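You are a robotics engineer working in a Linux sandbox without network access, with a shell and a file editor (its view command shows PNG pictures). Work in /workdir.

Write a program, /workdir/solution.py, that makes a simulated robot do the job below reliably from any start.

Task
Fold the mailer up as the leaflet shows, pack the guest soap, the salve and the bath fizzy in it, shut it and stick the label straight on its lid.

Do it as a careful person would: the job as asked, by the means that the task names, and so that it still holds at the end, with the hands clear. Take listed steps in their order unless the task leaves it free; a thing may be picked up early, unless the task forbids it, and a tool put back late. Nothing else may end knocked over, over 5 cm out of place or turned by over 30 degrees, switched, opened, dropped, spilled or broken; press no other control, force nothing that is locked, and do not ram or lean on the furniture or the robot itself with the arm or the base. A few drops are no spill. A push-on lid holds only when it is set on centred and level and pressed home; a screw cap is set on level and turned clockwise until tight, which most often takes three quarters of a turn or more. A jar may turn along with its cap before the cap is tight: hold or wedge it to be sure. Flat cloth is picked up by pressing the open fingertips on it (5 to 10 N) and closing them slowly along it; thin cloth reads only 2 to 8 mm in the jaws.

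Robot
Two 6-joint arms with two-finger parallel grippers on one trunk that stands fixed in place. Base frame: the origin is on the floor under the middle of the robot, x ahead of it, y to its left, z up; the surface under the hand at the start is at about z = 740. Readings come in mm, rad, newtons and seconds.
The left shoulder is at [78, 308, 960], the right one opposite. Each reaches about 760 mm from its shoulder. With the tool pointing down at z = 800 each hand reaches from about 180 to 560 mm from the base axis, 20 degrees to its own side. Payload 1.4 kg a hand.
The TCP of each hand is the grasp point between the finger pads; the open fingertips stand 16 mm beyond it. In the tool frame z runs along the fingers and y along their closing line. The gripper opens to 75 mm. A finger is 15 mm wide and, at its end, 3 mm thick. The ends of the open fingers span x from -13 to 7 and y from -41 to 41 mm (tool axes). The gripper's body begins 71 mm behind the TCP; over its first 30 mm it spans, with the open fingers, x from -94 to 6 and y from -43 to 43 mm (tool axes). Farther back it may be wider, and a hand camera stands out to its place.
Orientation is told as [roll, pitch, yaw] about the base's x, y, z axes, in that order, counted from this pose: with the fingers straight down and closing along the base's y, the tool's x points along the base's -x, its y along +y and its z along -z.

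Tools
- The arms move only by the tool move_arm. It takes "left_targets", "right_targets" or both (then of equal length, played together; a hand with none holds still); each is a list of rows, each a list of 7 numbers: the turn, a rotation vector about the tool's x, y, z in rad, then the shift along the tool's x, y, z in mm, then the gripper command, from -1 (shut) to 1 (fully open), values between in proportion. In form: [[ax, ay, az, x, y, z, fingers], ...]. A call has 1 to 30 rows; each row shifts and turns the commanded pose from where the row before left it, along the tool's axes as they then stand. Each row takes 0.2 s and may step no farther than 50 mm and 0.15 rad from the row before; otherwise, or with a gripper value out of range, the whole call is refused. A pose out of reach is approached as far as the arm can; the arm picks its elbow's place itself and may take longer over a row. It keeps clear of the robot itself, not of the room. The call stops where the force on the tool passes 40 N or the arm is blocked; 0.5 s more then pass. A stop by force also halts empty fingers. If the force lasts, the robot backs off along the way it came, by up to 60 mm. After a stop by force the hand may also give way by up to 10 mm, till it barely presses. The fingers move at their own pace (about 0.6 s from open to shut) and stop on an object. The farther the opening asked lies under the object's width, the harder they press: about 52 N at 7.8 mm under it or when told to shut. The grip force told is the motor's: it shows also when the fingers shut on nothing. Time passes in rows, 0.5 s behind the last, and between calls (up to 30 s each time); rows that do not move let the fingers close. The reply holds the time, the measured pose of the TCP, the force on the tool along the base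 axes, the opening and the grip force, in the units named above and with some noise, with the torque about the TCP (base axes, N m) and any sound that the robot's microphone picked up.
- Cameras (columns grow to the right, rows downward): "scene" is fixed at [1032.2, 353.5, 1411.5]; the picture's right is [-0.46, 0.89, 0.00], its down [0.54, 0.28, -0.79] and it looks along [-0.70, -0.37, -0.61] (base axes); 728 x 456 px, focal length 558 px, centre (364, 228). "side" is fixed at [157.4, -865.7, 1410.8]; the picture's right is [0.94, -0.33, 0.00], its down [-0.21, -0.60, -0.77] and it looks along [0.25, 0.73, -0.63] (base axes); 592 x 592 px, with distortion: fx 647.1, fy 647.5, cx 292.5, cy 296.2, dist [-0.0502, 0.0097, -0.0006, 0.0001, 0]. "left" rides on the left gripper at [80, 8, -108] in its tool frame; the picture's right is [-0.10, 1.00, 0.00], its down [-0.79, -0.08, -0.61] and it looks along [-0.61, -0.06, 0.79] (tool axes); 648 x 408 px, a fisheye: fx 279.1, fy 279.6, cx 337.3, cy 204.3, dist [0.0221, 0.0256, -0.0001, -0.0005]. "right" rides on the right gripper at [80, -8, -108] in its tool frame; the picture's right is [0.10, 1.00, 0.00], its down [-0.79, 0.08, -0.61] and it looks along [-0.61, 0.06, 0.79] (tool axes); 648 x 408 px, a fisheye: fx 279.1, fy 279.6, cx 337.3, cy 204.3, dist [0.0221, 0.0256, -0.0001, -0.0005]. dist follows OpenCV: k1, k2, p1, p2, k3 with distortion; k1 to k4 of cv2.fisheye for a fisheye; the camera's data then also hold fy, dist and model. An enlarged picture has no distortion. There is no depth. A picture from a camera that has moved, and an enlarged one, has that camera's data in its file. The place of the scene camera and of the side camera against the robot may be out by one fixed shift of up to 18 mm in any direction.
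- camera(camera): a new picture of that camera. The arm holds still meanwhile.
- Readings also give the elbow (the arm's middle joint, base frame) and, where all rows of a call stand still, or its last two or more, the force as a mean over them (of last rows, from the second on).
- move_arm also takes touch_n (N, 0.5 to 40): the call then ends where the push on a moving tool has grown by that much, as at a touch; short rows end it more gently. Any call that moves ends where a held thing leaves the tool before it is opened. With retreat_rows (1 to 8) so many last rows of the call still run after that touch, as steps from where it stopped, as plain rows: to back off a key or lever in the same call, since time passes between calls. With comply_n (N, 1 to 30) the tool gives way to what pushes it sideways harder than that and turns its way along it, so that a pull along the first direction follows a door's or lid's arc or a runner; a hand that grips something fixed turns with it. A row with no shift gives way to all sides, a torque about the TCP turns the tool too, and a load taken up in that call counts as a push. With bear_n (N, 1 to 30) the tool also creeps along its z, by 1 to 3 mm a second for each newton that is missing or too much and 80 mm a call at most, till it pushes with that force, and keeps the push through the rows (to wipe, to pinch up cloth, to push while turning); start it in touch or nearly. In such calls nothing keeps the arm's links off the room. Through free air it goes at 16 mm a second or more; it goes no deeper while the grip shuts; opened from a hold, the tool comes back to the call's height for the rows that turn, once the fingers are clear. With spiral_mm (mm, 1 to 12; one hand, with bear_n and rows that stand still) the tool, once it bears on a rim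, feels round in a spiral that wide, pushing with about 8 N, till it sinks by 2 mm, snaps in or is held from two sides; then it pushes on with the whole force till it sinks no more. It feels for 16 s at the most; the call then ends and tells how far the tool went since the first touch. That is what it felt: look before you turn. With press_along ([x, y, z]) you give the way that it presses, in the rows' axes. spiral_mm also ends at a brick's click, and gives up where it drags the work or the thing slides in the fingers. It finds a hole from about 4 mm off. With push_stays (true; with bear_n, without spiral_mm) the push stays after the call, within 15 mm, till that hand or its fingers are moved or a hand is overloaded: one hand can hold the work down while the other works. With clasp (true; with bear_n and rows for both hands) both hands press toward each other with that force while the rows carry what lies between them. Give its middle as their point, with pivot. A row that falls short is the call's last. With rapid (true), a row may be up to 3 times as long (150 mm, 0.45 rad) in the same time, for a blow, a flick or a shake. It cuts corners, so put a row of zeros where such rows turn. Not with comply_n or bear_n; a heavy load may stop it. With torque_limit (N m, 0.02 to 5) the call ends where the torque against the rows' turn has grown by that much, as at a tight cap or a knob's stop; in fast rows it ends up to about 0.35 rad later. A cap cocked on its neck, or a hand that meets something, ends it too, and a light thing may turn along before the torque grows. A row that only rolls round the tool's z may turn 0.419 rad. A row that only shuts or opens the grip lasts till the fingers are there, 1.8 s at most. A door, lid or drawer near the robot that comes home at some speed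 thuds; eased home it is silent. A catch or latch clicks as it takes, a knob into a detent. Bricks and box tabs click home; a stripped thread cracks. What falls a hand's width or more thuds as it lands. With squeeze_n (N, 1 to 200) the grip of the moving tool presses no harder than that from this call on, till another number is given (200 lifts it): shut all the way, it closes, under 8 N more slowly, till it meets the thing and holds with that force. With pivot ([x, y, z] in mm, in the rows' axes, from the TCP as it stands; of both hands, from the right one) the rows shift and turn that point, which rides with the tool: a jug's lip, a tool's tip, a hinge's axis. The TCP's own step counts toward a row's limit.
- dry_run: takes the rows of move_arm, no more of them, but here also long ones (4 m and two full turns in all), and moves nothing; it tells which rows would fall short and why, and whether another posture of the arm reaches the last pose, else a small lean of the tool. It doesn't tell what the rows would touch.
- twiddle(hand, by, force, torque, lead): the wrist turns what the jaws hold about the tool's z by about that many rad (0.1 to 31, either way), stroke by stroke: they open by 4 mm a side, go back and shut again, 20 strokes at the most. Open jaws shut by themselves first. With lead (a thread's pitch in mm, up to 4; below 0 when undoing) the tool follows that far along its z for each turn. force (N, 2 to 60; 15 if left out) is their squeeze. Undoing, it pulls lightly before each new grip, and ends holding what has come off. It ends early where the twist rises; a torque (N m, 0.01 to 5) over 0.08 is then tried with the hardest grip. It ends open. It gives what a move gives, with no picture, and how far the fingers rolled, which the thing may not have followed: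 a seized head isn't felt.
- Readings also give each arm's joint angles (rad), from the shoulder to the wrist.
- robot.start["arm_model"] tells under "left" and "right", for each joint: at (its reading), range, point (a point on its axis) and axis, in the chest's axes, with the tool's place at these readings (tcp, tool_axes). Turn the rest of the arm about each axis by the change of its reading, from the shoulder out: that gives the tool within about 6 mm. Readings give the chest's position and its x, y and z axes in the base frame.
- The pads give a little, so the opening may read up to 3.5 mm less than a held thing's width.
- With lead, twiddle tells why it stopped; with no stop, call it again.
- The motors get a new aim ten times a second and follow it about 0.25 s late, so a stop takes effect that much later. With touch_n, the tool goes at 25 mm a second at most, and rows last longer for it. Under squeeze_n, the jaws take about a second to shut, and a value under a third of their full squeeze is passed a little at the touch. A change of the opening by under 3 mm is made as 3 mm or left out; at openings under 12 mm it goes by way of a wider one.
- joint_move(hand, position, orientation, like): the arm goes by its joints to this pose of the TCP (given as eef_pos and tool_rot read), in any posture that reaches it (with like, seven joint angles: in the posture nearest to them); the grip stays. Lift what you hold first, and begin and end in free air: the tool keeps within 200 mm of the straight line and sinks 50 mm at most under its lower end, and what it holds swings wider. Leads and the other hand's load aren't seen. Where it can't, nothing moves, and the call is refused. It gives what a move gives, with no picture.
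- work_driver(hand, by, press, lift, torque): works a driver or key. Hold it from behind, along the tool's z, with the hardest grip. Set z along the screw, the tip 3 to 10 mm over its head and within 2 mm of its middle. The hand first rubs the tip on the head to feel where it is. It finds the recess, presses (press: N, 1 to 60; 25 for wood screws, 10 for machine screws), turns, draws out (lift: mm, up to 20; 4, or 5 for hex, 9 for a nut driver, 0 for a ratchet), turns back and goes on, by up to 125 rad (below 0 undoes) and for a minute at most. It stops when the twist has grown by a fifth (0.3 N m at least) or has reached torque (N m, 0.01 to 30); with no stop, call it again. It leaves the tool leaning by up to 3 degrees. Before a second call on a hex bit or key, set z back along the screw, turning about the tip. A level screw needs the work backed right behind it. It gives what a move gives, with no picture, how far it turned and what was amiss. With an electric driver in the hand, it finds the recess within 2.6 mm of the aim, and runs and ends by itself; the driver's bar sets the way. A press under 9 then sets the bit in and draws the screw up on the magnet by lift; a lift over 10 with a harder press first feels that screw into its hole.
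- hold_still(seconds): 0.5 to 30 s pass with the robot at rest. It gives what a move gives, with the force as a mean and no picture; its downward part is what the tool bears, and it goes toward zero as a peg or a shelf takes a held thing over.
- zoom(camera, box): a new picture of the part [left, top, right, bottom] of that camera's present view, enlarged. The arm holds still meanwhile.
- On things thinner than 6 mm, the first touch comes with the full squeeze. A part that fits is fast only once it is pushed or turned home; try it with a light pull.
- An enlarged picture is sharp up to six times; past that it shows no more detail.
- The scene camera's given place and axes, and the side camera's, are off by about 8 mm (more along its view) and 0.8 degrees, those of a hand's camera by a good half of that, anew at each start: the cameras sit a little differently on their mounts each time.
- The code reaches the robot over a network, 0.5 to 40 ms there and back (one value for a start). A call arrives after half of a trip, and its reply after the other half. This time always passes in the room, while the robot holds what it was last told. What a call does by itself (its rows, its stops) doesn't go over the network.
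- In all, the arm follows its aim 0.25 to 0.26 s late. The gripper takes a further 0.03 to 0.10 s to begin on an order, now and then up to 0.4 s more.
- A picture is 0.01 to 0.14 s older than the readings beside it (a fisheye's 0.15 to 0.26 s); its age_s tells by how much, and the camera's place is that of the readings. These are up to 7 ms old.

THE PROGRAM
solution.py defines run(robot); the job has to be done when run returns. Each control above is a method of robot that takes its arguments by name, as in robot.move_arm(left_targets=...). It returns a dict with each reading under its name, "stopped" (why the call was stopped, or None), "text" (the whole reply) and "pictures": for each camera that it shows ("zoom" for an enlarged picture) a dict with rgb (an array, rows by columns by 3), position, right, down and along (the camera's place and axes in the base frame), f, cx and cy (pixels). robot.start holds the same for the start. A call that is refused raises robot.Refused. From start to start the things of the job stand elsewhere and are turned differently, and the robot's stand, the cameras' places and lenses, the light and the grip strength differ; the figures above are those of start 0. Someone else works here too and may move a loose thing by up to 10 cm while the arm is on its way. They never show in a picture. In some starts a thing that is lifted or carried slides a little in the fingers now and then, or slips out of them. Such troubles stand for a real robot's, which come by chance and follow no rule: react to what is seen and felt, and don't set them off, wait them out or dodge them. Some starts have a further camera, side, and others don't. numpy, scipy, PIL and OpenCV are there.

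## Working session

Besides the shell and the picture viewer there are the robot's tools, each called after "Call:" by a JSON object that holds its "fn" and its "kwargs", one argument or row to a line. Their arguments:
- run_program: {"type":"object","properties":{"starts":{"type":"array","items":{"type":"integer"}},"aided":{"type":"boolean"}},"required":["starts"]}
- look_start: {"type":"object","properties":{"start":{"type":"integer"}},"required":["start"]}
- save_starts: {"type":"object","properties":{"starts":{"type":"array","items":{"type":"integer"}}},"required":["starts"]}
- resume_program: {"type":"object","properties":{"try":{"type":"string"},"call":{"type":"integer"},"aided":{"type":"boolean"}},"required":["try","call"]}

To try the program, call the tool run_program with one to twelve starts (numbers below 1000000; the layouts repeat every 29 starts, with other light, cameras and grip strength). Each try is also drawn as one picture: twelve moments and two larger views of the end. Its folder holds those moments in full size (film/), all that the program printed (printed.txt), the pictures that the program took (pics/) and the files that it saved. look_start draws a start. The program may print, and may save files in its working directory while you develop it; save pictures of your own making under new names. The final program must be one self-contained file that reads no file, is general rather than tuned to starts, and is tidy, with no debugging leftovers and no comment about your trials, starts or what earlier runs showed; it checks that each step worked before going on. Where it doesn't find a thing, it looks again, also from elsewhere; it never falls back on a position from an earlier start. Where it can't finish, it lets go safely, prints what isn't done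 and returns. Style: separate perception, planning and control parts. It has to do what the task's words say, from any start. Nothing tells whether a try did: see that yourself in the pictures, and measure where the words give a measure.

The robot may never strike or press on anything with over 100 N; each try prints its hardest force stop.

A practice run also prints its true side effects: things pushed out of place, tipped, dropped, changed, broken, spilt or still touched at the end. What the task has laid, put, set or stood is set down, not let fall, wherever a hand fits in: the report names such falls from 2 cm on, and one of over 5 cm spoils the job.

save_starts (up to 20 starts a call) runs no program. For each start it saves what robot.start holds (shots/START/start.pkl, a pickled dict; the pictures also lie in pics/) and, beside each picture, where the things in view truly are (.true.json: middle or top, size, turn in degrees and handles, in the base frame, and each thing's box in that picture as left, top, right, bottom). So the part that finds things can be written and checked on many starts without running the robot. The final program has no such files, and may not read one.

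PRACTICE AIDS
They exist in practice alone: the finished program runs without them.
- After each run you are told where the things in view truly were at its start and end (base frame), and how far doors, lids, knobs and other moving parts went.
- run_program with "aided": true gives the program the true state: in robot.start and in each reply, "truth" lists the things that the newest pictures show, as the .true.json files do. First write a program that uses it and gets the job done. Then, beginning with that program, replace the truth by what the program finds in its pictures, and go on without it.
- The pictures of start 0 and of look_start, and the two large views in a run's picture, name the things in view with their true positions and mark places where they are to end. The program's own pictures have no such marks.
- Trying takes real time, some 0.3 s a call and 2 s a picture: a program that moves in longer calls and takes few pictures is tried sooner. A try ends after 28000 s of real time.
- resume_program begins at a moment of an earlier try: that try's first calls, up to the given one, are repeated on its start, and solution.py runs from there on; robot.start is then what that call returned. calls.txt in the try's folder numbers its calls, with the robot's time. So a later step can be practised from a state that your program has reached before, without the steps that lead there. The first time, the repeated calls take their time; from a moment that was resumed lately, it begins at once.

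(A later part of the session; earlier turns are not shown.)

```bash
cd /workdir && cat src/42_room.py; grep -n "def plan_pin" -A42 src/45_folds.py; grep -n "def off_trunk" -A10 src/45_folds.py
```

```text
HAND_BALLS = np.array([(86, -8, -131, 21), (40, -8, -135, 8), (-50, 0, -58, 14), (-44, 0, -135, 30),
                       (-44, 0, -175, 34), *((x, y, -92, 14) for x in (-84, -44, -4) for y in (-33, 33))])
FINGER_BALLS = np.array([(0, 0, -5, 6), (-6, 0, -18, 11), (-4, 4, -38, 10), (-29, 4, -38, 10), (-6, 10, -62, 14),
                         (-42, 8, -60, 14), (-75, 10, -74, 14)])


def arm_balls(hand, angles, opening=None, bare=0.0, load=()):
    """Balls (x, y, z, radius) that fill an arm; with an opening also its fingers, but for `bare` mm."""
    tip, joints, axes = arm_chain(angles)
    balls = HAND_BALLS if opening is None else np.vstack(
        [HAND_BALLS] + [(FINGER_BALLS + (0, opening / 2, 0, 0)) * (1, side, 1, 1) for side in (-1, 1)])
    balls = np.vstack([balls[balls[:, 2] < -bare], *load])
    forearm = joints[3] + np.outer((0, 60, 120, 180), rotation(FOREARM_BEND * axes[2]) @ unit(joints[2] - joints[3]))
    centres = np.vstack([apply(tip, balls[:, :3]), joints[4] - 61 * axes[4], joints[2], forearm])
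    return np.c_[centres * (1, SIDE[hand], 1), np.r_[balls[:, 3], 42, 72, 46, 36, 42, 76]]


def mailer_points(angles):
    frames = panel_frames(angles)
    return np.vstack([apply(frames[name], panel.samples) for name, panel in PANELS.items()])


def mailer_balls(box, angles):
    """Small balls that cover the mailer."""
    return np.pad(apply(box, mailer_points(angles)), ((0, 0), (0, 1)), constant_values=CARD)


def gap_between(balls, others):
    return (cdist(balls[:, :3], others[:, :3]) - balls[:, 3:] - others[:, 3]).min()


def box_distance(points, centre, half):
    beyond = np.abs(points - centre) - half
    return np.linalg.norm(np.maximum(beyond, 0), axis=-1) + np.minimum(beyond.max(-1), 0)


TRUNK, SHOULDERS = ((0, 0, 821), (157, 440, 33)), ((60, 0, 905), (42, 342, 55))


class Room:
    """What stands around the mailer, as blocks: each a frame, a middle in it and half its size."""

    def __init__(self):
        self.blocks = {"trunk": (np.eye(4), *TRUNK), "unexplored": (on_table(0, 0, 0), 0, (2000, 2000, 70))}
        self.set_limit(560)
        self.table_edge = 0.0
        self.loads = {hand: [] for hand in HANDS}
        self.misread = {hand: np.zeros(3) for hand in HANDS}   # the robot keeps clear of itself by its readings

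    def set_leaflet(self, foot):
        board = foot @ turn_about((0, 0, 0), RIGHTWARD, -20)
        self.blocks |= {"leaflet": (board, (0, 200, 0), (245, 200, 400)), "behind": (board, (0, 320, 0), (900, 200, 400))}

    def set_limit(self, y):
        self.blocks["beyond"] = (on_table(0, y + 500, 0), 0, (2000, 500, 2000))

    def furnish(self, label, goods):
        """The label lies on its feeder, and the goods on a tray beyond which the arms don't go."""
        soap, salve, fizzy = (goods[name][:2, 3] for name in GOODS)
        tray = on_table(*(0.4 * soap + 0.3 * salve + 0.3 * fizzy), np.degrees(np.arctan2(*(soap - fizzy)[::-1])) - 106)
        del self.blocks["unexplored"]
        self.blocks["tray"] = (tray, 0, (85, 110, 15))
        self.set_limit(max(410, *apply(tray, [(*corner, 0) for corner in rectangle(85, 110)])[:, 1] + 20))
        self.set_feeder(label)

    def set_feeder(self, label):
        self.blocks |= {"feeder": (label, (0, 38, -LABEL_HEIGHT), (60, 60, 84)), "label": (label, 0, (30, 45, 1))}

    def clearance(self, points, *names):
        """How far points are from the nearest block, or from the nearest of these."""
        return np.min([box_distance((points - frame[:3, 3]) @ frame[:3, :3], middle, half)
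                       for frame, middle, half in map(self.blocks.get, names or self.blocks)], 0)

    def from_rim(self, points):
        """How near points come to the tray's rim, as seen from above."""
        frame, _, half = self.blocks["tray"]
        return np.abs(box_distance(apply(inverse(frame), points)[:, :2], 0, half[:2])).min()

    def within_bounds(self, points):
        """Whether points lie over the part of the table on which the left hand works."""
        return ((self.clearance(points, "leaflet", "behind", "beyond") > 20)
                & (points[..., 0] > self.table_edge) & (points[..., 1] > -150))

    @contextlib.contextmanager
    def loaded(self, hand, balls):
        """Meanwhile a hand carries what these balls, in the frame of its fingertips, cover."""
        self.loads[hand] = balls
        try:
            yield
        finally:
            self.loads[hand] = []

    def in_the_way(self, hand, tip, opening):
        """Balls round an arm that the other one has to keep off, both in truth and by the readings."""
        balls = arm_balls(hand, joint_angles(hand, tip), opening) + (0, 0, 0, 4)
        return np.vstack([balls, balls + (*(self.misread[hand] - self.misread[OTHER[hand]]), 0)])

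    def free(self, hand, balls):
        body = [box_distance(balls[:, :3] + self.misread[hand], *part) for part in (TRUNK, SHOULDERS)]
        return (np.min([self.clearance(balls[:, :3]), balls[:, 2] - TABLE_Z, *body], 0) - balls[:, 3]).min()

    def margin(self, hand, tip, opening=None):
        """How much room (mm) an arm has at this pose; a degree to a joint's end counts as 2 mm."""
        angles = joint_angles(hand, tip)
        ends = 2 * np.degrees(np.r_[angles - JOINT_LOW, JOINT_HIGH - angles].min())
        if ends < 0:
            return ends - separation(as_right(hand, arm_chain(angles)[0]), tip)[0]
        ends = min(ends, 10 + spare_reach(angles))
        if opening is not None:
            ends = min(ends, self.clearance(finger_edges(tip, opening)).min() + 10)
        return min(self.free(hand, arm_balls(hand, angles)), ends)

    def space(self, hand, tip, obstacles, opening=0.0):
        """The same, with these obstacles in the room."""
        return min(self.margin(hand, tip), gap_between(arm_balls(hand, joint_angles(hand, tip), opening), obstacles))

    def route(self, hand, start, goal, opening, obstacles, care=1):
        """Poses on a short way through the joints' space that keeps off the room and the obstacles."""
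        def clearance(angles):
            balls = arm_balls(hand, angles, opening, load=self.loads[hand])
            return np.array([self.free(hand, balls), gap_between(balls, obstacles)])

        def steps(*corners):
            return np.vstack([np.linspace(a, b, 2 + int(np.abs((b - a) * JOINT_LEVER).max() / 18))[1:]
                              for a, b in zip(corners, corners[1:])])

        def corners():
            """Ways round the straight one, then ways by the arm's place of rest; each with its drawback."""
            detours = np.random.default_rng(0).normal(size=(150, 6)) * np.linspace(0, 160, 150)[:, None] / JOINT_LEVER
            yield from ((0.0, first + np.outer((0.2, 0.8), last - first) + detour) for detour in detours)
            yield from ((40.0, [joint_angles(hand, rest_pose(hand)) + detour]) for detour in detours[::3])

        first, last = (joint_angles(hand, within_reach(hand, tip)) for tip in (start, goal))
        at_first, at_last = clearance(first), clearance(last)
        best, least = None, np.inf
        for lack, via in corners():
            way = steps(first, *np.clip(via, JOINT_LOW + 0.1, JOINT_HIGH - 0.05), last)
            count = np.arange(len(way))[:, None]
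            wanted = np.minimum(ELBOW_ROOM * care ** 0.5, np.minimum(at_first + 2 * care * count, at_last + 2 * count[::-1]) - 2)
            for index in np.argsort(count[:, 0] % 5, kind="stable"):
                lack += np.sum(np.maximum(wanted[index] - clearance(way[index]), 0) ** 2)
                if lack >= least:
                    break
            else:
                best, least = way, lack
                if lack == 0:
                    break
        return [as_right(hand, arm_chain(angles)[0]) for angles in best[-3::-2][::-1]] + [goal]


53:def plan_pin(room, hand, box, spots, obstacles, against=(0, 0)):
54-    """The most upright pin, on the earliest of these spots, that leaves the arm enough room."""
55-    def merit(choice):
56-        rank, heading, *lean = choice
57-        above, low = (box @ step.pose for step in for_hand(hand, pin_down(spots[rank], heading, lean)[:2]))
58-        angles = joint_angles(hand, low)
59-        margin = min(room.margin(hand, above), room.margin(hand, low))
60-        space = min(margin, 3 * margin - 20, gap_between(arm_balls(hand, angles), obstacles),
61-                    gap_between(arm_balls(hand, angles, 0.0, 30), obstacles) + 8)
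62-        return min(space, 22) - 0.1 * np.hypot(*lean) - 0.01 * abs(heading) - 2 * rank
63-
64-    rank, heading, *lean = max(itertools.product(range(len(spots)), range(-90, 31, 15), range(0, 49, 8), range(-32, 9, 8)),
65-                               key=merit)
66-    return pin_down(spots[rank], heading, lean, against)
67-
68-
69-def drag(hand, motion, newtons, spot, heading, *lean):
70-    """A fingertip presses on the mailer and takes part in this motion of it over the table."""
71-    touch = Waypoint(spot, heading, lean).against(DOWN)
72-    way = place_of(motion) * (SIDE[hand], 1, SIDE[hand]) * DRAG_EXCESS
73-    poses = [moved(np.eye(4), *share * way) @ touch.pose for share in np.linspace(0, 1, 5)]
74-    pull = newtons * DOWN + 6 * unit(poses[-1][:3, 3] - poses[0][:3, 3])
75-    end = touch.but(pose=poses[-1])
76-    return ([touch.but((0, 0, 70)), touch.but((0, 0, 6)), touch.but(force=newtons * DOWN)]
77-            + [touch.but(pose=p, force=pull) for p in poses] + [end.but((0, 0, 6)), end.but((0, 0, 80))])
78-
79-
80-def plan_drag(room, box, goal, newtons):
81-    """For each hand, its stroke in a drag by both; the farther apart they press, the better the blank turns."""
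82-    def options(hand, spot):
83-        for heading, *lean in itertools.product(range(-120, 1, 30), (-12, 0, 12, 25), (-25, -10, 8, 24)):
84-            stroke = drag(hand, inverse(box) @ goal, newtons, (*spot, CARD), heading, *lean)
85-            tips = [box @ step.pose for step in for_hand(hand, stroke[:2] + stroke[-2:])]
86-            space = min(25, *(min(room.margin(hand, tip, 0.0), tip[0, 3] - room.table_edge) for tip in tips))
87-            yield (space - np.hypot(*lean) / 10 + spot[0] / 12, stroke,
88-                   [room.in_the_way(hand, tip, 0.0) for tip in tips[1:3]])
89-
90-    def best(hand):
91-        return [option for spot in ((195, 0), (140, 0), (120, 85), (72, 20), (72, 170))
92-                for option in sorted(options(hand, spot), key=lambda option: -option[0])[:8]]
93-
94-    left, right = max(itertools.product(*map(best, HANDS)),
95-                      key=lambda pair: pair[0][0] + pair[1][0] + min(20, *map(gap_between, pair[0][2], pair[1][2])))
145:def off_trunk(box):
146-    """A blank that lies close to the trunk is drawn out a little, so that a hand fits on its bottom."""
147-    return pose((7, 0, 0)) @ box if box[0, 3] < TRUNK[1][0] + 76 else box
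148-
149-
150-def plan_heave(room, hand, box, goal, start=0, slants=range(-2, 31, 2)):
151-    """The holds with which a hand takes the lid, bends it up, lets it rest and, at `goal`, leans it back."""
152-    def option(wall, slant):
153-        rest = sprung_back(wall)
154-        spaces, holds = zip(*(best_hold(room, hand, frame, [(angle, flap, slant) for flap in flaps])
155-                              for frame, angle, flaps in ((box, start, (50, 57, 65)), (box, wall, (24, 32, 40)),
```

```bash
cd /workdir && ./lg.sh 121 315 place_blank fold_right_ears | cut -c1-260 | head -70; cat tmp/d10.py
```

```text
===== place_blank call 93
    plan_place flat 205,-131,-96 (-14) -> 218,-50,-71 (18) 3.9s
#100 place_blank L(-121,85,12) F(0,-1,1) g0.0 R(195,1,12) F(0,-1,4) g0.0 
#101 place_blank L(-212,43,-3) F(5,4,4) g0.0 R(116,75,2) F(4,-5,6) g0.0 | off -55,8,15
#103 place_blank L(-210,42,3) F(2,4,-3) g0.0 R(116,75,7) F(0,0,-2) g0.0 | off -55,8,15
#104 place_blank L(-211,41,77) F(-1,1,-3) g0.0 R(115,76,80) F(0,2,-3) g0.0 | off -55,8,15
#114   observe place_blank None 217,-79,-80 moved -54,7,16    4.6s
#116 place_blank L(-121,85,11) F(0,0,2) g0.0 R(193,2,10) F(-1,-1,4) g0.0 | off -1,1,-1
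#117 place_blank L(-169,72,-1) F(6,3,5) g0.0 R(154,55,1) F(3,-5,5) g0.0 | off -21,16,8
#119 place_blank L(-169,70,4) F(0,0,-3) g0.0 R(154,56,6) F(0,1,-3) g0.0 | off -21,16,8
#120 place_blank L(-169,70,78) F(-1,1,-2) g0.0 R(154,57,80) F(1,-1,-3) g0.0 | off -21,16,8
#125   observe place_blank None 228,-56,-72 moved -21,15,8   
#127 place_blank L(-121,86,10) F(1,-1,3) g0.0 R(194,2,10) F(0,0,3) g0.0 
#128 place_blank L(-130,81,-1) F(4,5,6) g0.0 R(186,1,1) F(5,2,10) g0.0 
#130 place_blank L(-132,79,3) F(0,0,-3) g0.0 R(183,0,6) F(0,0,-3) g0.0 
#131 place_blank L(-132,79,76) F(1,1,-3) g0.0 R(183,-1,80) F(0,1,-3) g0.0 
#138 place_blank L(-122,85,12) F(1,1,2) g0.0 R(194,2,10) F(-1,0,3) g0.0 
#139 place_blank L(-131,82,-3) F(3,6,11) g0.0 R(192,3,0) F(8,5,14) g0.0 
#141 place_blank L(-131,82,2) F(0,2,-3) g0.0 R(192,3,5) F(1,0,-2) g0.0 
#142 place_blank L(-132,83,75) F(2,1,-4) g0.0 R(191,3,79) F(0,1,-5) g0.0 
===== raise_walls call 149
    plan_place walls 228,-56,-72 (-63) -> 370,-92,-103 (21) 3.8s
    plan_heave ['0,65,6', '82,40,6', '47,25,6', '22,52,6']
#158 take_flap R(110,172,1) F(9,-2,7) g40.8 
#159 take_flap R(101,172,32) F(6,5,-2) g40.6 | rf=38 
#160 held L(-39,169,-5) F(-2,1,9) g0.0 R(101,172,32) F(5,2,-1) g40.6 
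#161 take_flap R(96,176,22) F(1,-8,2) g2.1 | rf=65 | off 2,3,0
#164 carry R(96,176,22) F(0,-7,3) g2.1 | off 2,3,0
#165 carry R(95,175,22) F(0,-9,3) g2.1 
#166 carry R(94,174,23) F(0,-8,2) g2.1 | off -2,-1,0
   !![168] left hand out of reach, approached as far as the arm can: row 5 (row 5: the arm would meet the robot's body; short by 11.0 mm and 0.0 rad)
   !![170] left hand out of reach, approached as far as the arm can: row 1 (row 1: the arm would meet the robot's body; short by 19.0 mm and 0.017 rad
MISHAP raise_walls an arm was held up (out of reach)
#170 at L(-13,9,23) F(-4,1,1) g0.0 R(94,175,23) F(0,-7,3) g2.1 | off -2,-1,0
#176 let_go L(-26,2,98) F(-2,1,-3) g0.0 | off -2,-1,0
#177 let_go R(115,180,95) F(-1,2,-3) g26.0 | rf=36 | off -10,1,3
#184   observe  None 231,-47,-69 moved -10,0,3 front=0(1) back=1(1) rf=37   1.0s
----- raise_walls again
    plan_place walls 231,-47,-69 (-67) -> 370,-92,-103 (21) 3.7s
    plan_heave ['1,65,6', '86,40,6', '49,25,6', '24,45,6']
#193 take_flap R(98,171,2) F(4,-7,7) g40.3 | rf=33 | off 0,2,0
#194 take_flap R(84,172,34) F(2,8,-3) g40.0 | rf=62 | off 0,2,0
#195 held L(-38,170,-4) F(-1,1,9) g0.0 R(84,172,34) F(1,4,-4) g40.0 | off 0,2,0
#196 take_flap R(96,176,23) F(1,-6,3) g2.1 | rf=65 | off 0,2,0
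#199 carry R(96,176,23) F(0,-4,2) g2.1 | off 0,2,0
#200 carry R(90,179,22) F(-1,5,-1) g2.1 | off -13,9,-2
#201 carry R(95,176,23) F(0,-9,3) g2.1 | off -2,1,0
   !![203] left hand out of reach, approached as far as the arm can: row 5 (row 5: the arm would meet the robot's body; short by 8.0 mm and 0.0 rad)
   !![205] left hand out of reach, approached as far as the arm can: row 1 (row 1: the arm would meet the robot's body; short by 17.0 mm and 0.017 rad
   !![207] left hand out of reach, approached as far as the arm can: row 1 (row 1: the arm would meet the robot's body; short by 26.0 mm and 0.035 rad
MISHAP raise_walls an arm was held up (out of reach)
#207 at L(-10,-19,19) F(0,0,1) g0.0 R(95,176,23) F(0,-8,2) g2.1 | off -2,1,0
#213 let_go R(114,182,98) F(0,-10,0) g26.0 | rf=36 | off -10,1,3
#214 let_go L(-24,-12,94) F(2,-1,-2) g0.0 | off -10,1,3
#221   observe  None 234,-37,-66 moved -10,0,3 front=0(1) back=0(0) rf=37   1.0s
----- raise_walls again
    plan_place walls 234,-37,-66 (-72) -> 370,-92,-103 (21) 3.8s
    plan_heave ['0,65,8', '90,40,8', '51,25,8', '26,45,8']
#230 take_flap R(102,172,2) F(4,-5,10) g40.3 | rf=28 | off 0,2,0
#231 take_flap R(84,172,33) F(1,6,-4) g40.0 | rf=63 | off 0,2,0
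#232 held L(-38,171,-4) F(-6,-2,9) g0.0 R(84,172,33) F(1,3,-3) g40.0 | off 0,2,0
#233 take_flap R(98,177,22) F(-1,-10,0) g2.1 | rf=65 
   !![237] left hand out of reach, approached as far as the arm can: row 5 (row 5: the arm would meet the robot's body; short by 10.0 mm and 0.0 rad)
   !![239] left hand out of reach, approached as far as the arm can: row 1 (row 1: the arm would meet the robot's body; short by 23.0 mm and 0.035 rad
MISHAP raise_walls an arm was held up (out of reach)
#239 at L(24,7,23) F(-2,1,0) g0.0 R(97,177,23) F(0,-8,1) g2.1 | off 0,2,0
#245 let_go L(5,0,96) F(-3,1,-2) g0.0 | off 0,2,0
#246 let_go R(118,215,88) F(-1,-4,-3) g26.0 | rf=36 | off 2,3,0
FAILED raise its front and back walls an arm was held up (out of reach)
from vw import *
for f in sorted(glob.glob('runs/119_start*/ck_raise_walls.pkl')+glob.glob('runs/120_start*/ck_raise_walls.pkl')+glob.glob('runs/118_start*/ck_raise_walls.pkl')):
    j=ck(f); room=j.room
    if j.box[0,3]>250: continue
    import re; goal=on_table(*map(float,re.search(r'plan_place walls .*-> (\S+)',open(f[:-18]+'log.txt').read())[1].split(',')))
    hold,bent,slack,_=plan_heave(room,'right',j.box,goal,0); stroke=swing_lid(hold,bent); out=[]
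    for s in (0,7,12):
        box=pose((s,0,0))@j.box; hold,bent,slack,_=plan_heave(room,"right",box,goal,0); stroke=swing_lid(hold,bent); out.append((bent,min((room.margin("right",box@s.pose),why(room,"right",box@s.pose)) for s in stroke)[1]))
        ob=np.vstack([mailer_balls(box,j.angles|f) for f in ({},{"back":bent[0]})]+[room.in_the_way('right',box@s.pose,s.opening) for s in stroke]); ob=ob[ob[:,2]>745]
        pin=plan_pin(room,'left',box,[(10,-20),(10,-5),(10,10),(-25,-5),(-25,5)],ob); tip=box@for_hand('left',pin)[1].pose; B=arm_balls('left',joint_angles('left',tip))
        out.append(np.array([room.margin('left',tip),gap_between(B,ob),room.clearance(apply(box,mailer_points({})),'leaflet','feeder','tray').min(),min(room.margin('right',box@s.pose) for s in stroke)]))
    print(f[5:17],place_of(j.box),*out)
```

```bash
cd /workdir && cat vw.py | head -80; cat tmp/d9.py; ls runs/121_start315 | head -20; sed -n 166,171p runs/121_start315/calls.txt | cut -c1-300; grep -l "robot's body" runs/1[12]*/log.txt | wc -l
```

```text
import sys; sys.path.insert(0,'/workdir')
from lib import *
import lib,pickle,glob,time
np.set_printoptions(suppress=True, linewidth=170, precision=1)
def load(d,want=''):
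    out=[]
    with open(d+'/views.pkl','rb') as f:
        while True:
            try: x=pickle.load(f)
            except EOFError: return out
            if want in x['tag']:
                v=View.__new__(View); v.__dict__.update(x); v.rgb=cv2.imdecode(x['rgb'],1).astype(np.float32); out.append(v)
def montage(ims,cols,w=480,name='/workdir/tmp/m.png'):
    ims=[cv2.resize(np.clip(i,0,255).astype(np.uint8),(w,int(i.shape[0]*w/i.shape[1])),interpolation=cv2.INTER_AREA) for i in ims]; h=max(i.shape[0] for i in ims)
    ims=[np.pad(i,((0,h-i.shape[0]),(0,0),(0,0))) for i in ims]; ims+=[ims[0]*0]*(-len(ims)%cols)
    cv2.imwrite(name,np.vstack([np.hstack(ims[i:i+cols]) for i in range(0,len(ims),cols)])[:,:,::-1])
def tr(V,name):
    for v in V:
        for t in v.truth:
            if t['name']==name: return np.array([*t['centre'][:2],t['yaw']])
import io
class Up(pickle.Unpickler):
    def persistent_load(s,n): return getattr(lib,n)
def ck(path): return Up(io.BytesIO(pickle.load(open(path,'rb'))['blob'])).load()
L=pickle.load(open('/workdir/tmp/layouts.pkl','rb'))
def start_views(s):
    V={c:View(p) for c,p in pickle.load(open(f'/workdir/shots/{s}/start.pkl','rb'))['pictures'].items()}
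    for v in V.values(): v.rgb=v.rgb*white_balance(v)
    return V
def true_room(s):
    l=L[s]; r=Room(); G={n:on_table(*p[:2],y)@pose((0,0,5)) for n,(p,y) in l['goods'].items()}
    r.set_leaflet(l['leaflet']); r.blocks|={n:(G[n],0,GOODS[n]) for n in G}; r.furnish(l['label']@pose((0,0,75)),G); r.table_edge=apply(l['box'],mailer_points({}))[:,0].min()-10; r.goods=G; return r
SHORT={'front wall':'front','back wall':'back','lid':'lid'}
def tname(n):
    n=n.replace('mailer ','')
    return SHORT.get(n,n.replace('wall top','top').replace(' wall','').replace('lid wing','flap').replace('lid ','').replace('tuck flap','tuck'))
def abbr(n): return ''.join(w[0] for w in n.split()) if ' ' in n else n
def observations(d):
    """lazy list of observations: dict(n,hand,names,tag,raw views)"""
    out={}
    with open(d+'/views.pkl','rb') as f:
        while True:
            try: x=pickle.load(f)
            except EOFError: break
            if x['obs']: out.setdefault(x['obs'][0],[]).append(x)
    return out
def decode(xs):
    V={}
    for x in xs:
        v=View.__new__(View); v.__dict__.update(x); v.rgb=(cv2.imdecode(x['rgb'],1)*x['gain']).astype(np.float32); V[x['cam']]=v
    return V
def true_state(V):
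    v0=list(V.values())[0]
    T={t['name']:t for v in V.values() for t in v.truth}; m=T.get('mailer')
    P={tname(n):t for n,t in T.items() if 'now' in t}; A={n:t['now'] for n,t in P.items()}|{'pitch':m['tilt']}; B=on_table(*m['centre'][:2],m['yaw'])
    for w in('front','back'):
        ears=[n for n in P if n.endswith(w+' ear') or w=='back' and 'flap' in n]
        if w not in P and ears:
            def err(a):
                fr=panel_frames(v0.angles|A|{w:a}); return sum(np.linalg.norm(apply(B@fr[n],[*(PANELS[n].outline.min(0)+PANELS[n].outline.max(0))/2,1.5])-P[n]['centre'])**2 for n in ears)
            A[w]=float(min(np.arange(0,140),key=err))
    return v0.gauge@B,A
def wire(v,box,angles,col=(255,0,0),im=None):
    im=np.clip(v.rgb,0,255).astype(np.uint8).copy() if im is None else im; fr=panel_frames(angles)
    for n,p in PANELS.items(): cv2.polylines(im,[np.round(16*v.pixels(apply(box@fr[n],rim(p.outline,1.5)))).astype(np.int32)],True,col,1,cv2.LINE_AA,4)
    return im
def why(room,hand,tip,opening=None):
    a=joint_angles(hand,tip); e=2*np.degrees(np.r_[a-JOINT_LOW,JOINT_HIGH-a]); C={f'J{e.argmin()%6+1}{"-+"[e.argmin()//6]}':e.min(),'reach':10+spare_reach(a)}
    B=arm_balls(hand,a); d=B[:,2]-TABLE_Z-B[:,3]; C[f'table{d.argmin()}']=d.min()
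    for n,(f,m,h) in room.blocks.items():
        d=box_distance((B[:,:3]-f[:3,3])@f[:3,:3],m,h)-B[:,3]; C[f'{n[:4]}{d.argmin()}']=d.min()
    k=min(C,key=C.get); return f'{C[k]:.0f}{k}'
from vw import *
j=ck('runs/120_start257/ck_raise_walls.pkl'); room=j.room
print(room.misread)
for box in (j.box,on_table(226,-47,-68)):
    goal=on_table(368,-85,-103); hold,bent,slack,_=plan_heave(room,'right',box,goal,0); stroke=swing_lid(hold,bent)
    ob=np.vstack([mailer_balls(box,j.angles|f) for f in ({},{"back":bent[0]})]+[room.in_the_way('right',box@s.pose,s.opening) for s in stroke]); ob=ob[ob[:,2]>745]
    R=arm_balls('right',joint_angles('right',box@stroke[0].pose),0)
    for spots in ([(10,-20),(10,-5),(10,10),(-25,-5)],):
        pin=plan_pin(room,'left',box,spots,ob); tip=box@for_hand('left',pin)[1].pose; a=joint_angles('left',tip)
        B=arm_balls('left',a); print(tip[:3,3],tip[:3,2].round(2),tip[:3,0].round(2),np.degrees(a),why(room,'left',tip),room.margin('left',tip),gap_between(B,R),gap_between(B,ob))
calls.txt
ck_explore.pkl
ck_place_blank.pkl
ck_raise_walls.pkl
film
film.png
log.txt
p01_fail.png
p02_fail.png
p03_fail.png
pics
printed.txt
solution.py
views.pkl
166 229.8 s move_arm
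167 236.2 s move_arm
168 237.7 s move_arm
169 238.5 s joint_move
170 239.2 s move_arm
171 239.2 s zoom
21
```

```bash
cd /workdir && cat src/50_control.py; cat exp/dev.py | head -120
```

```text
# ======================================================================================
# Control
# ======================================================================================

def read_tip(reply, hand):
    """A hand's fingertip pose as its motors tell it."""
    roll, pitch, yaw = reply[f"{hand}_tool_rot"]
    axes = (rotation((0, 0, yaw)) @ rotation((0, pitch, 0)) @ rotation((roll, 0, 0))
            @ np.diag([-1.0, 1.0, -1.0]))
    return pose(reply[f"{hand}_eef_pos"], axes) @ pose(TIP_FROM_TCP)


class Rig:
    """Moves the hands to true poses and takes pictures whose cameras stand at true poses."""

    ROW_SECONDS, ROWS_PER_CALL = 0.2, 30

    def __init__(self, robot):
        self.robot = robot
        self.readings = {k: v for k, v in robot.start.items() if k != "pictures"}
        self.lenses = {name: View(picture) for name, picture in robot.start["pictures"].items()}
        self.fixed = {name: np.eye(4) for name in self.lenses if name not in HANDS}
        self.gains = {name: white_balance(view) for name, view in self.lenses.items()}
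        self.clicked = False
        self.unsure = set()
        self.command = {hand: self.read(hand) for hand in HANDS}
        self.opening = {hand: FULL_GAP for hand in HANDS}
        self.models = {hand: ArmModel(hand, inverse(self.read(hand)) @ self.lenses[hand].pose)
                       for hand in HANDS}

    def read(self, hand):
        return read_tip(self.readings, hand)

    def tip(self, hand):
        return self.models[hand].true_pose(self.read(hand))

    def aim(self, hand):
        return self.models[hand].true_pose(self.command[hand])

    def gap(self, hand):
        return self.readings[f"{hand}_finger_gap"]

    def force(self, hand):
        return np.array(self.readings[f"{hand}_contact_force"])

    def note(self, reply):
        self.readings.update({k: v for k, v in reply.items() if k != "pictures"})
        self.clicked |= bool(re.search("^heard.*click", reply["text"], re.MULTILINE))
        return reply["stopped"]

    def camera_pose(self, camera):
        if camera in HANDS:
            return self.models[camera].camera_on(self.tip(camera))
        return self.fixed[camera] @ self.lenses[camera].pose

    def look(self, camera, points=None):
        """A new picture; with points, an enlarged one that just holds them."""
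        lens = self.lenses[camera]
        told = self.read(camera) @ self.models[camera].mount if camera in HANDS else lens.pose
        true = self.camera_pose(camera)
        if points is None:
            view = View(self.robot.camera(camera=camera)["pictures"][camera])
        else:
            pixels = lens.pixels(apply(lens.pose @ inverse(true), points))
            low = np.clip(pixels.min(0), 0, lens.size - 24)
            high = np.clip(pixels.max(0), low + 24, lens.size)
            box = [int(v) for v in (*low, *high)]
            view = View(self.robot.zoom(camera=camera, box=box)["pictures"]["zoom"])
        view.pose = true @ inverse(told) @ view.pose
        view.rgb = (view.rgb * self.gains[camera]).astype(np.float32)
        return view

    def wait(self, seconds=0.5):
        self.note(self.robot.hold_still(seconds=seconds))

    def aim_anew(self, hand):
        """Rows are relative, and a stop leaves it unknown to what; so the aim is then given outright."""
        axes = self.command[hand][:3, :3] @ np.diag([-1.0, 1.0, -1.0])
        angles = np.r_[np.arctan2(axes[2, 1], axes[2, 2]), -np.arcsin(axes[2, 0]), np.arctan2(axes[1, 0], axes[0, 0])]
        with contextlib.suppress(self.robot.Refused):
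            if not self.note(self.robot.joint_move(hand=hand, position=apply(self.command[hand], -TIP_FROM_TCP).tolist(),
                                                   orientation=angles.tolist(), like=self.readings[f"{hand}_joint angles"])):
                self.unsure.remove(hand)

    def move(self, paths, speed=150.0, **options):
        """Play a list of (true pose, opening) for one hand or both."""
        aims = subdivide({hand: [(self.aim(hand), self.opening[hand])] + path for hand, path in paths.items()},
                         speed * self.ROW_SECONDS, 0.13)
        aims = {hand: [(within_reach(hand, self.models[hand].read_pose(tip)), opening) for tip, opening in rows]
                for hand, rows in aims.items()}
        for _ in range(10):
            aims = subdivide({hand: [(self.command[hand], self.opening[hand])] + rows for hand, rows in aims.items()},
                             46, 0.145)
            done = self.play({hand: rows[:self.ROWS_PER_CALL] for hand, rows in aims.items()}, **options)
            aims = {hand: rows[done:] for hand, rows in aims.items()}
            if not any(aims.values()):
                return
        raise Blocked("an arm can't get to its pose")

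    def play(self, aims, **options):
        """One call of move_arm through these (read pose, opening) rows; returns how many it got through."""
        targets = {}
        for hand in sorted(self.unsure):
            self.aim_anew(hand)
        for hand, rows in aims.items():
            tcps = [tip @ pose(-TIP_FROM_TCP) for tip, _ in [(self.command[hand], None)] + rows]
            steps = [inverse(a) @ b for a, b in zip(tcps, tcps[1:])]
            targets[f"{hand}_targets"] = [
                [*rotation_vector(step[:3, :3]).tolist(), *step[:3, 3].tolist(),
                 float(np.clip(2 * opening / FULL_GAP - 1, -1, 1))]
                for step, (_, opening) in zip(steps, rows)]
        try:
            stopped = self.note(self.robot.move_arm(**targets, **options))
        except self.robot.Refused as refusal:
            raise Blocked(f"a move was refused ({refusal})") from None
        cut_short = [int(row) for row in re.findall(r"\brow (\d+)", self.readings["text"])]
        done = max(cut_short, default=len(rows))
        for hand, rows in aims.items():
            self.command[hand], self.opening[hand] = rows[done - 1]
        for hand in HANDS:
            short = f"{hand} hand out of reach" in self.readings["text"]
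            if short and separation(self.command[hand], self.read(hand))[0] > 20:
                stopped = stopped or "out of reach"
            if short or stopped and (hand in aims or f"{hand} hand" in stopped):
                self.unsure.add(hand)
                self.command[hand] = self.read(hand)
        if stopped and "left the tool" not in stopped:
            raise Blocked(f"an arm was held up ({stopped})")
        return done


def subdivide(paths, *longest):
    """Rows that lead along paths of (pose, opening) in step, none longer than these mm and rad."""
    rows = {hand: [] for hand in paths}
    for index in range(1, max(map(len, paths.values()))):
        legs = {hand: (path + index * path[-1:])[index - 1:index + 1] for hand, path in paths.items()}
        spans = np.array([separation(start[0], end[0]) for start, end in legs.values()])
        count = max(1, int(np.ceil((spans / longest).max())))
        for hand, ((start, was), (end, opening)) in legs.items():
            rows[hand] += [(blend(start, end, share), was + share * (opening - was))
                           for share in np.arange(1, count + 1) / count]
    return rows




import pickle, base64, zlib, io, sys, time, traceback
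np.set_printoptions(suppress=True, linewidth=170, precision=1)
SHORT={'front wall':'front','back wall':'back','lid':'lid'}
def tname(n):
    n=n.replace('mailer ','')
    return SHORT.get(n,n.replace('wall top','top').replace(' wall','').replace('lid wing','flap').replace('lid ','').replace('tuck flap','tuck'))
def abbr(n): return ''.join(w[0] for w in n.split()) if ' ' in n else n
def say(*a):
    with open('log.txt','a') as f: f.write(" ".join(str(x) for x in a).replace("np.float64","")+'\n')
def fmt(v,d=0): return ','.join(f'{x:.{d}f}' for x in v)
class Counter:
    def __init__(s,robot,n=0): s._r=robot; s.n=n; s.start=robot.start; s.Refused=robot.Refused; s.truth=robot.start.get('truth',[])
    def __getattr__(s,k):
        f=getattr(s._r,k)
        def g(**kw):
            if s.n>1700: raise RuntimeError('too many calls')
            try: r=f(**kw)
            except s.Refused as e: say('   !! refused',k,e); raise
            s.n+=1
            if 'truth' in r: s.truth=r['truth']
            extra=[l for l in r['text'].split('\n') if not l.startswith(('left_','right_','clock','chest','left joints','right joints','taken','head','stops so far','hardest press')) and 'times;' not in l]
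            if extra and k in('move_arm','hold_still','joint_move'): say('   !![%d]'%s.n,' | '.join(extra)[:200])
            return r
        return g
def tangles(job): return {tname(t['name']):t['now'] for t in job.rig.robot.truth if 'now' in t}
def tbox(job):
    for t in job.rig.robot.truth:
        if t['name']=='mailer': return np.array([*t['centre'],t['yaw'],t['tilt']])
def where():
    f=sys._getframe(2); out=[]
    while f and len(out)<2:
        if f.f_code.co_name in Job.__dict__ or f.f_code.co_name in('carry','pinned','let_go'): out.append(f.f_code.co_name)
        f=f.f_back
    return out[0] if out else ''
def status(job,tag,hands=HANDS):
    r=job.rig; b=tbox(job); G=job.__dict__.get('gauge'); A=tangles(job); old=job.__dict__.setdefault('told',{})
    ch={k:v for k,v in A.items() if abs(v-old.get(k,0))>1.5}; old.update(ch)
    say(f'#{r.robot.n} t{r.readings["clock"]:.0f} {tag}',*[f"{h[0].upper()}({fmt(apply(inverse(job.box),r.tip(h)[:3,3]))}) F({fmt(r.force(h)@job.box[:3,:3])}) g{r.gap(h)}" for h in hands],'|',' '.join(f'{abbr(k)}={v:.0f}' for k,v in ch.items()),
        '' if b is None or G is None else f'| off {fmt(place_of(inverse(job.box)@G@on_table(b[0],b[1],b[3])))} z{b[2]-741:.0f} tilt{b[4]:.0f}')
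NP=[0]
def peek(job,tag,at=(0,20,60),rad=190,cams=None):
    ims=[]
    for c in cams or job.rig.fixed:
        v=_look(job.rig,c,None if c in HANDS else apply(job.box,np.array(at)+rad*np.r_[np.eye(3),-np.eye(3)]*[1,1,.6]))
        ims.append(cv2.resize(v.rgb,(int(v.size[0]*400/v.size[1]),400),interpolation=cv2.INTER_AREA))
    NP[0]+=1; cv2.imwrite(f'p{NP[0]:02d}_{tag}.png',np.clip(np.hstack(ims)[:,:,::-1],0,255).astype(np.uint8))
class Pk(pickle.Pickler):
    def persistent_id(s,o): return o.__name__ if isinstance(o,type) and globals().get(o.__name__) is o else None
class Up(pickle.Unpickler):
    def persistent_load(s,n): return globals()[n]
def checkpoint(job,name):
    job.rig.wait(); r=job.rig; rb=r.robot; r.robot=None
    for v in r.lenses.values(): v.rgb=None; v.__dict__.pop('colours',None)
    f=io.BytesIO(); Pk(f).dump(job); r.robot=rb
    pickle.dump(dict(n=rb.n,blob=f.getvalue(),name=name),open(f'ck_{name}.pkl','wb')); say('=====',name,'call',rb.n)
JOB=[None]
def begin(robot):
    if not STATE: job,name=Job(Counter(robot)),'survey'
    else:
        st=pickle.loads(zlib.decompress(base64.b64decode(STATE))); name=st['name']
        job=Up(io.BytesIO(st['blob'])).load(); job.rig.robot=Counter(robot,st['n'])
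    JOB[0]=job; job.next=name; return job
def est(job,h):
    rig=job.rig; q=joint_angles(h,rig.read(h)); t,P,D=arm_chain(q); tau=(joint_angles(h,rig.command[h])-q)*JOINT_STIFFNESS
    W=1/(np.radians([.2,.25,.2,.35,.25,.4])*JOINT_STIFFNESS)
    return ((np.linalg.lstsq(np.cross(D,t[:3,3]-P)/1000*W[:,None],tau*W,rcond=None)[0]*(1,SIDE[h],1))@job.box[:3,:3]).round()
_look=Rig.look; OBS=[0,None]
def look(rig,c,points=None):
    v=_look(rig,c,points); job=JOB[0]; d=dict(v.__dict__); d['rgb']=None
    d.update(cam=c,tag=where(),obs=OBS[1],n=rig.robot.n,gain=rig.gains[c],truth=rig.robot.truth,tips={h:(rig.tip(h),rig.gap(h)) for h in HANDS},box=job.box,angles=dict(job.angles),gauge=job.__dict__.get('gauge'))
    d['rgb']=cv2.imencode('.jpg',np.clip(np.round(v.rgb/rig.gains[c]),0,255).astype(np.uint8),[cv2.IMWRITE_JPEG_QUALITY,96,cv2.IMWRITE_JPEG_SAMPLING_FACTOR,cv2.IMWRITE_JPEG_SAMPLING_FACTOR_444])[1]
    with open('views.pkl','ab') as f: pickle.dump(d,f)
    v.truth=rig.robot.truth; return v
Rig.look=look
_go=Worker.go_both
def go_both(job,strokes,speed=50,**o):
    r=_go(job,strokes,speed,**o); status(job,where(),list(strokes)); return r
Worker.go_both=go_both
_wait=Rig.wait
def wait(rig,seconds=0.5):
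    _wait(rig,seconds)
    if seconds>2: status(JOB[0],'held')
Rig.wait=wait
def true_state(job,views):
    T={t['name']:t for v in views for t in v.truth}; m=T.get('mailer')
    if m is None: return None,{}
    P={tname(n):t for n,t in T.items() if 'now' in t}; A={n:t['now'] for n,t in P.items()}|{'pitch':m['tilt']}; B=on_table(*m['centre'][:2],m['yaw'])
    for w in('front','back'):
        ears=[n for n in P if n.endswith(w+' ear') or w=='back' and 'flap' in n]
        if w not in P and ears:
            def err(a):
                fr=panel_frames(job.angles|A|{w:a}); return sum(np.linalg.norm(apply(B@fr[n],[*(PANELS[n].outline.min(0)+PANELS[n].outline.max(0))/2,1.5])-P[n]['centre'])**2 for n in ears)
            A[w]=float(min(np.arange(0,140),key=err))
    return job.gauge@B,A
_observe=Worker.observe; _views=Worker.mailer_views; SEEN=[None]
def mailer_views(job,*a): SEEN[0]=_views(job,*a); return SEEN[0]
Worker.mailer_views=mailer_views
def observe(job,hand=None,*names):
    OBS[1]=(job.rig.robot.n,hand,names); was=job.box; t=time.process_time(); tip=job.rig.tip(hand or 'left')
    _observe(job,hand,*names)
    OBS[1]=None; B,A=true_state(job,SEEN[0].values()) if 'gauge' in job.__dict__ else (None,{})
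    e=np.zeros(3) if B is None else place_of(inverse(B)@job.box); dt=(job.rig.tip(hand or 'left')-tip)[:3,3]@job.box[:3,:3]
    say(f'#{job.rig.robot.n}   observe',where(),hand,fmt(place_of(job.box)),'moved',fmt(place_of(inverse(was)@job.box)),' '.join(f'{abbr(n)}={job.angles.get(n,0):.0f}'+(f'({A[n]:.0f})' if n in A else '') for n in names),
        'ERR '+fmt(e,1) if abs(e).max()>2.2 else '','trim '+fmt(dt) if abs(dt).max()>2.5 else '',f'{time.process_time()-t:.1f}s')
Worker.observe=observe
def spy(name,show):
    f=globals()[name]
    def g(*a,**k):
        t=time.process_time(); r=f(*a,**k); say('   ',name,show(r,*a),f'{time.process_time()-t:.1f}s'); return r
    globals()[name]=g
spy('plan_place',lambda r,room,box,stage,*l:f'{stage} {fmt(place_of(box))} ({room_for(room,stage,box).min():.0f}) -> {fmt(place_of(r))} ({room_for(room,stage,r).min():.0f})')
spy('plan_heave',lambda r,*a:[fmt(x) for x in r]); spy('plan_second_heave',lambda r,*a:r); spy('plan_label',lambda r,*a:r); spy('calibrate',lambda r,m,s,*a:(len(s),fmt(place_of(r))))
spy('find_goods',lambda r,*a:{k:fmt(place_of(v)) for k,v in r.items()}); spy('find_label',lambda r,*a:{k:fmt(place_of(v)) for k,v in r.items()}); spy('find_leaflet',lambda r,*a:fmt(place_of(r)))
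_held=Worker.held_off
def held_off(job,hand,d): r=_held(job,hand,d); say('    held_off',round(r,1)); return r
Worker.held_off=held_off
_fit=fit_thing
def fit_thing(views,name,guess,*a):
```

```bash
cd /workdir && cat > tmp/d12.py <<'E'
from vw import *
import re
def show(j,box,goal):
    room=j.room
    hold,bent,slack,_=plan_heave(room,'right',box,goal,0); stroke=swing_lid(hold,bent)
    ob=np.vstack([mailer_balls(box,j.angles|f) for f in ({},{"back":bent[0]})]+[room.in_the_way('right',box@s.pose,s.opening) for s in stroke]); ob=ob[ob[:,2]>745]
    pin=plan_pin(room,'left',box,[(10,-20),(10,-5),(10,10),(-25,-5),(-25,5)],ob); tip=box@for_hand('left',pin)[1].pose
    m=j.rig.models['left']
    for up in (0,20):
        t=pose((0,0,up))@tip; rd=m.read_pose(t); a=joint_angles('left',rd); B=arm_balls('left',a)
        d=np.array([box_distance(B[:,:3],*p)-B[:,3] for p in (TRUNK,SHOULDERS)]).min(0); k=d.argsort()[:3]
        print('  up',up,'tip',t[:3,3],'z',t[:3,2].round(2),'x',t[:3,0].round(2),'q',np.degrees(a),'margin',round(room.margin('left',t),1),'read:',[(int(i),round(d[i],1),B[i].round().tolist()) for i in k])
j=ck('runs/121_start315/ck_raise_walls.pkl'); print(j.room.misread)
for b in ((235,-56,-72),(238,-47,-69),(234,-37,-66)): print(b); show(j,on_table(*b),on_table(370,-92,-103))
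E
./py tmp/d12.py; grep -h "robot's body" runs/11[89]*/log.txt runs/12*/log.txt | cut -c1-170 | head -30; grep -n "def pin_down" -A10 src/45_folds.py; grep -n "def misread" -A6 src/20_arm.py
```

```text
{'left': array([-7.5, -9.7, 12.5]), 'right': array([-14.7,  13.5,  12.3])}
(235, -56, -72)
  up 0 tip [241.4 -43.4 751. ] z [ 0.2 -0.2 -0.9] x [-0.3  0.9 -0.3] q [ 69.1  31.5 112.4  15.6  97.8   3.8] margin 13.2 read: [(0, np.float64(-12.5), [163.0, 48.0, 860.0, 21.0]), (10, np.float64(1.2), [172.0, -58.0, 851.0, 14.0]), (8, np.float64(19.1), [188.0, -92.0, 866.0, 14.0])]
  up 20 tip [241.4 -43.4 771. ] z [ 0.2 -0.2 -0.9] x [-0.3  0.9 -0.3] q [ 69.   29.  110.9  19.7  97.8   3.7] margin 16.5 read: [(0, np.float64(5.4), [164.0, 47.0, 879.0, 21.0]), (10, np.float64(9.2), [173.0, -58.0, 871.0, 14.0]), (8, np.float64(30.4), [189.0, -92.0, 885.0, 14.0])]
(238, -47, -69)
  up 0 tip [215.7 -44.8 751. ] z [-0.  -0.3 -0.9] x [-0.4  0.9 -0.3] q [ 64.8  30.6 113.9  15.7  81.5   4.7] margin 10.8 read: [(0, np.float64(-11.2), [164.0, 56.0, 861.0, 21.0]), (10, np.float64(1.2), [171.0, -50.0, 861.0, 14.0]), (8, np.float64(24.2), [189.0, -83.0, 874.0, 14.0])]
  up 20 tip [215.7 -44.8 771. ] z [-0.  -0.3 -0.9] x [-0.4  0.9 -0.3] q [ 64.8  28.1 112.4  19.9  81.5   4.7] margin 19.5 read: [(0, np.float64(6.9), [164.0, 55.0, 881.0, 21.0]), (10, np.float64(16.1), [171.0, -51.0, 881.0, 14.0]), (8, np.float64(37.5), [190.0, -83.0, 893.0, 14.0])]
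(234, -37, -66)
  up 0 tip [248.7 -57.8 751.7] z [ 0.3 -0.3 -0.9] x [-0.1  0.9 -0.4] q [ 71.   29.9 117.2   5.4 100.7  -4.3] margin 12.7 read: [(0, np.float64(-2.7), [175.0, 47.0, 849.0, 21.0]), (10, np.float64(-0.9), [170.0, -59.0, 847.0, 14.0]), (8, np.float64(10.5), [179.0, -94.0, 865.0, 14.0])]
  up 20 tip [248.7 -57.8 771.7] z [ 0.3 -0.3 -0.9] x [-0.1  0.9 -0.4] q [ 70.9  27.2 115.8   9.7 100.7  -4.3] margin 13.6 read: [(0, np.float64(2.7), [176.0, 47.0, 868.0, 21.0]), (10, np.float64(4.4), [171.0, -59.0, 866.0, 14.0]), (8, np.float64(23.6), [180.0, -94.0, 884.0, 14.0])]
   !![135] left hand out of reach, approached as far as the arm can: row 7 (row 7: the arm would meet the robot's body; short by 10.0 mm and 0.017 rad)
   !![241] right hand out of reach, approached as far as the arm can: row 11 (row 11: the arm would meet the robot's body; short by 12.0 mm and 0.0 rad)
   !![242] right hand out of reach, approached as far as the arm can: row 1 (row 1: the arm would meet the robot's body; short by 27.0 mm and 0.017 rad)
   !![247] right hand out of reach, approached as far as the arm can: row 1 (row 1: the arm would meet the robot's body; short by 3.0 mm and 0.0 rad)
   !![248] right hand out of reach, approached as far as the arm can: row 3 (row 3: the arm would meet the robot's body; short by 18.0 mm and 0.0 rad)
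   !![250] right hand out of reach, approached as far as the arm can: row 1 (row 1: the arm would meet the robot's body; short by 35.0 mm and 0.0 rad)
   !![135] left hand out of reach, approached as far as the arm can: row 7 (row 7: the arm would meet the robot's body; short by 4.0 mm and 0.017 rad)
   !![170] left hand out of reach, approached as far as the arm can: row 4 (row 4: the arm would meet the robot's body; short by 12.0 mm and 0.0 rad)
   !![172] left hand out of reach, approached as far as the arm can: row 1 (row 1: the arm would meet the robot's body; short by 26.0 mm and 0.0 rad)
   !![168] right hand out of reach, approached as far as the arm can: row 22 (row 22: the arm would meet the robot's body; short by 3.0 mm and 0.017 rad)
   !![173] left hand out of reach, approached as far as the arm can: row 7 (row 7: the arm would meet the robot's body; short by 4.0 mm and 0.017 rad)
   !![168] left hand out of reach, approached as far as the arm can: row 5 (row 5: the arm would meet the robot's body; short by 11.0 mm and 0.0 rad)
   !![170] left hand out of reach, approached as far as the arm can: row 1 (row 1: the arm would meet the robot's body; short by 19.0 mm and 0.017 rad)
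   !![203] left hand out of reach, approached as far as the arm can: row 5 (row 5: the arm would meet the robot's body; short by 8.0 mm and 0.0 rad)
   !![205] left hand out of reach, approached as far as the arm can: row 1 (row 1: the arm would meet the robot's body; short by 17.0 mm and 0.017 rad)
   !![207] left hand out of reach, approached as far as the arm can: row 1 (row 1: the arm would meet the robot's body; short by 26.0 mm and 0.035 rad)
   !![237] left hand out of reach, approached as far as the arm can: row 5 (row 5: the arm would meet the robot's body; short by 10.0 mm and 0.0 rad)
   !![239] left hand out of reach, approached as far as the arm can: row 1 (row 1: the arm would meet the robot's body; short by 23.0 mm and 0.035 rad)
46:def pin_down(spot, heading, lean, against=(0, 0)):
47-    """A fingertip comes down on the flat card and keeps it from sliding."""
48-    touch = Waypoint((*spot, CARD), heading, lean).against(DOWN)
49-    stroke = [touch.but((0, 0, 70)), touch.but((0, 0, 6)), touch.but(force=15 * DOWN)]
50-    return stroke + any(against) * [touch.but(force=20 * DOWN + 6 * np.array([*against, 0]))]
51-
52-
53-def plan_pin(room, hand, box, spots, obstacles, against=(0, 0)):
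54-    """The most upright pin, on the earliest of these spots, that leaves the arm enough room."""
55-    def merit(choice):
56-        rank, heading, *lean = choice
144:    def misread(self, tip):
145-        """How far from its true place the hand's body is read."""
146-        return apply(self.read_pose(tip), -TIP_FROM_WRIST / 2) - apply(tip, -TIP_FROM_WRIST / 2)
147-
148-
149-def calibrate(models, sightings, tip_rays, blank):
150-    """Fit the arm models to (hand, read pose, camera pose in the box frame) triples; returns the blank's frame."""
```

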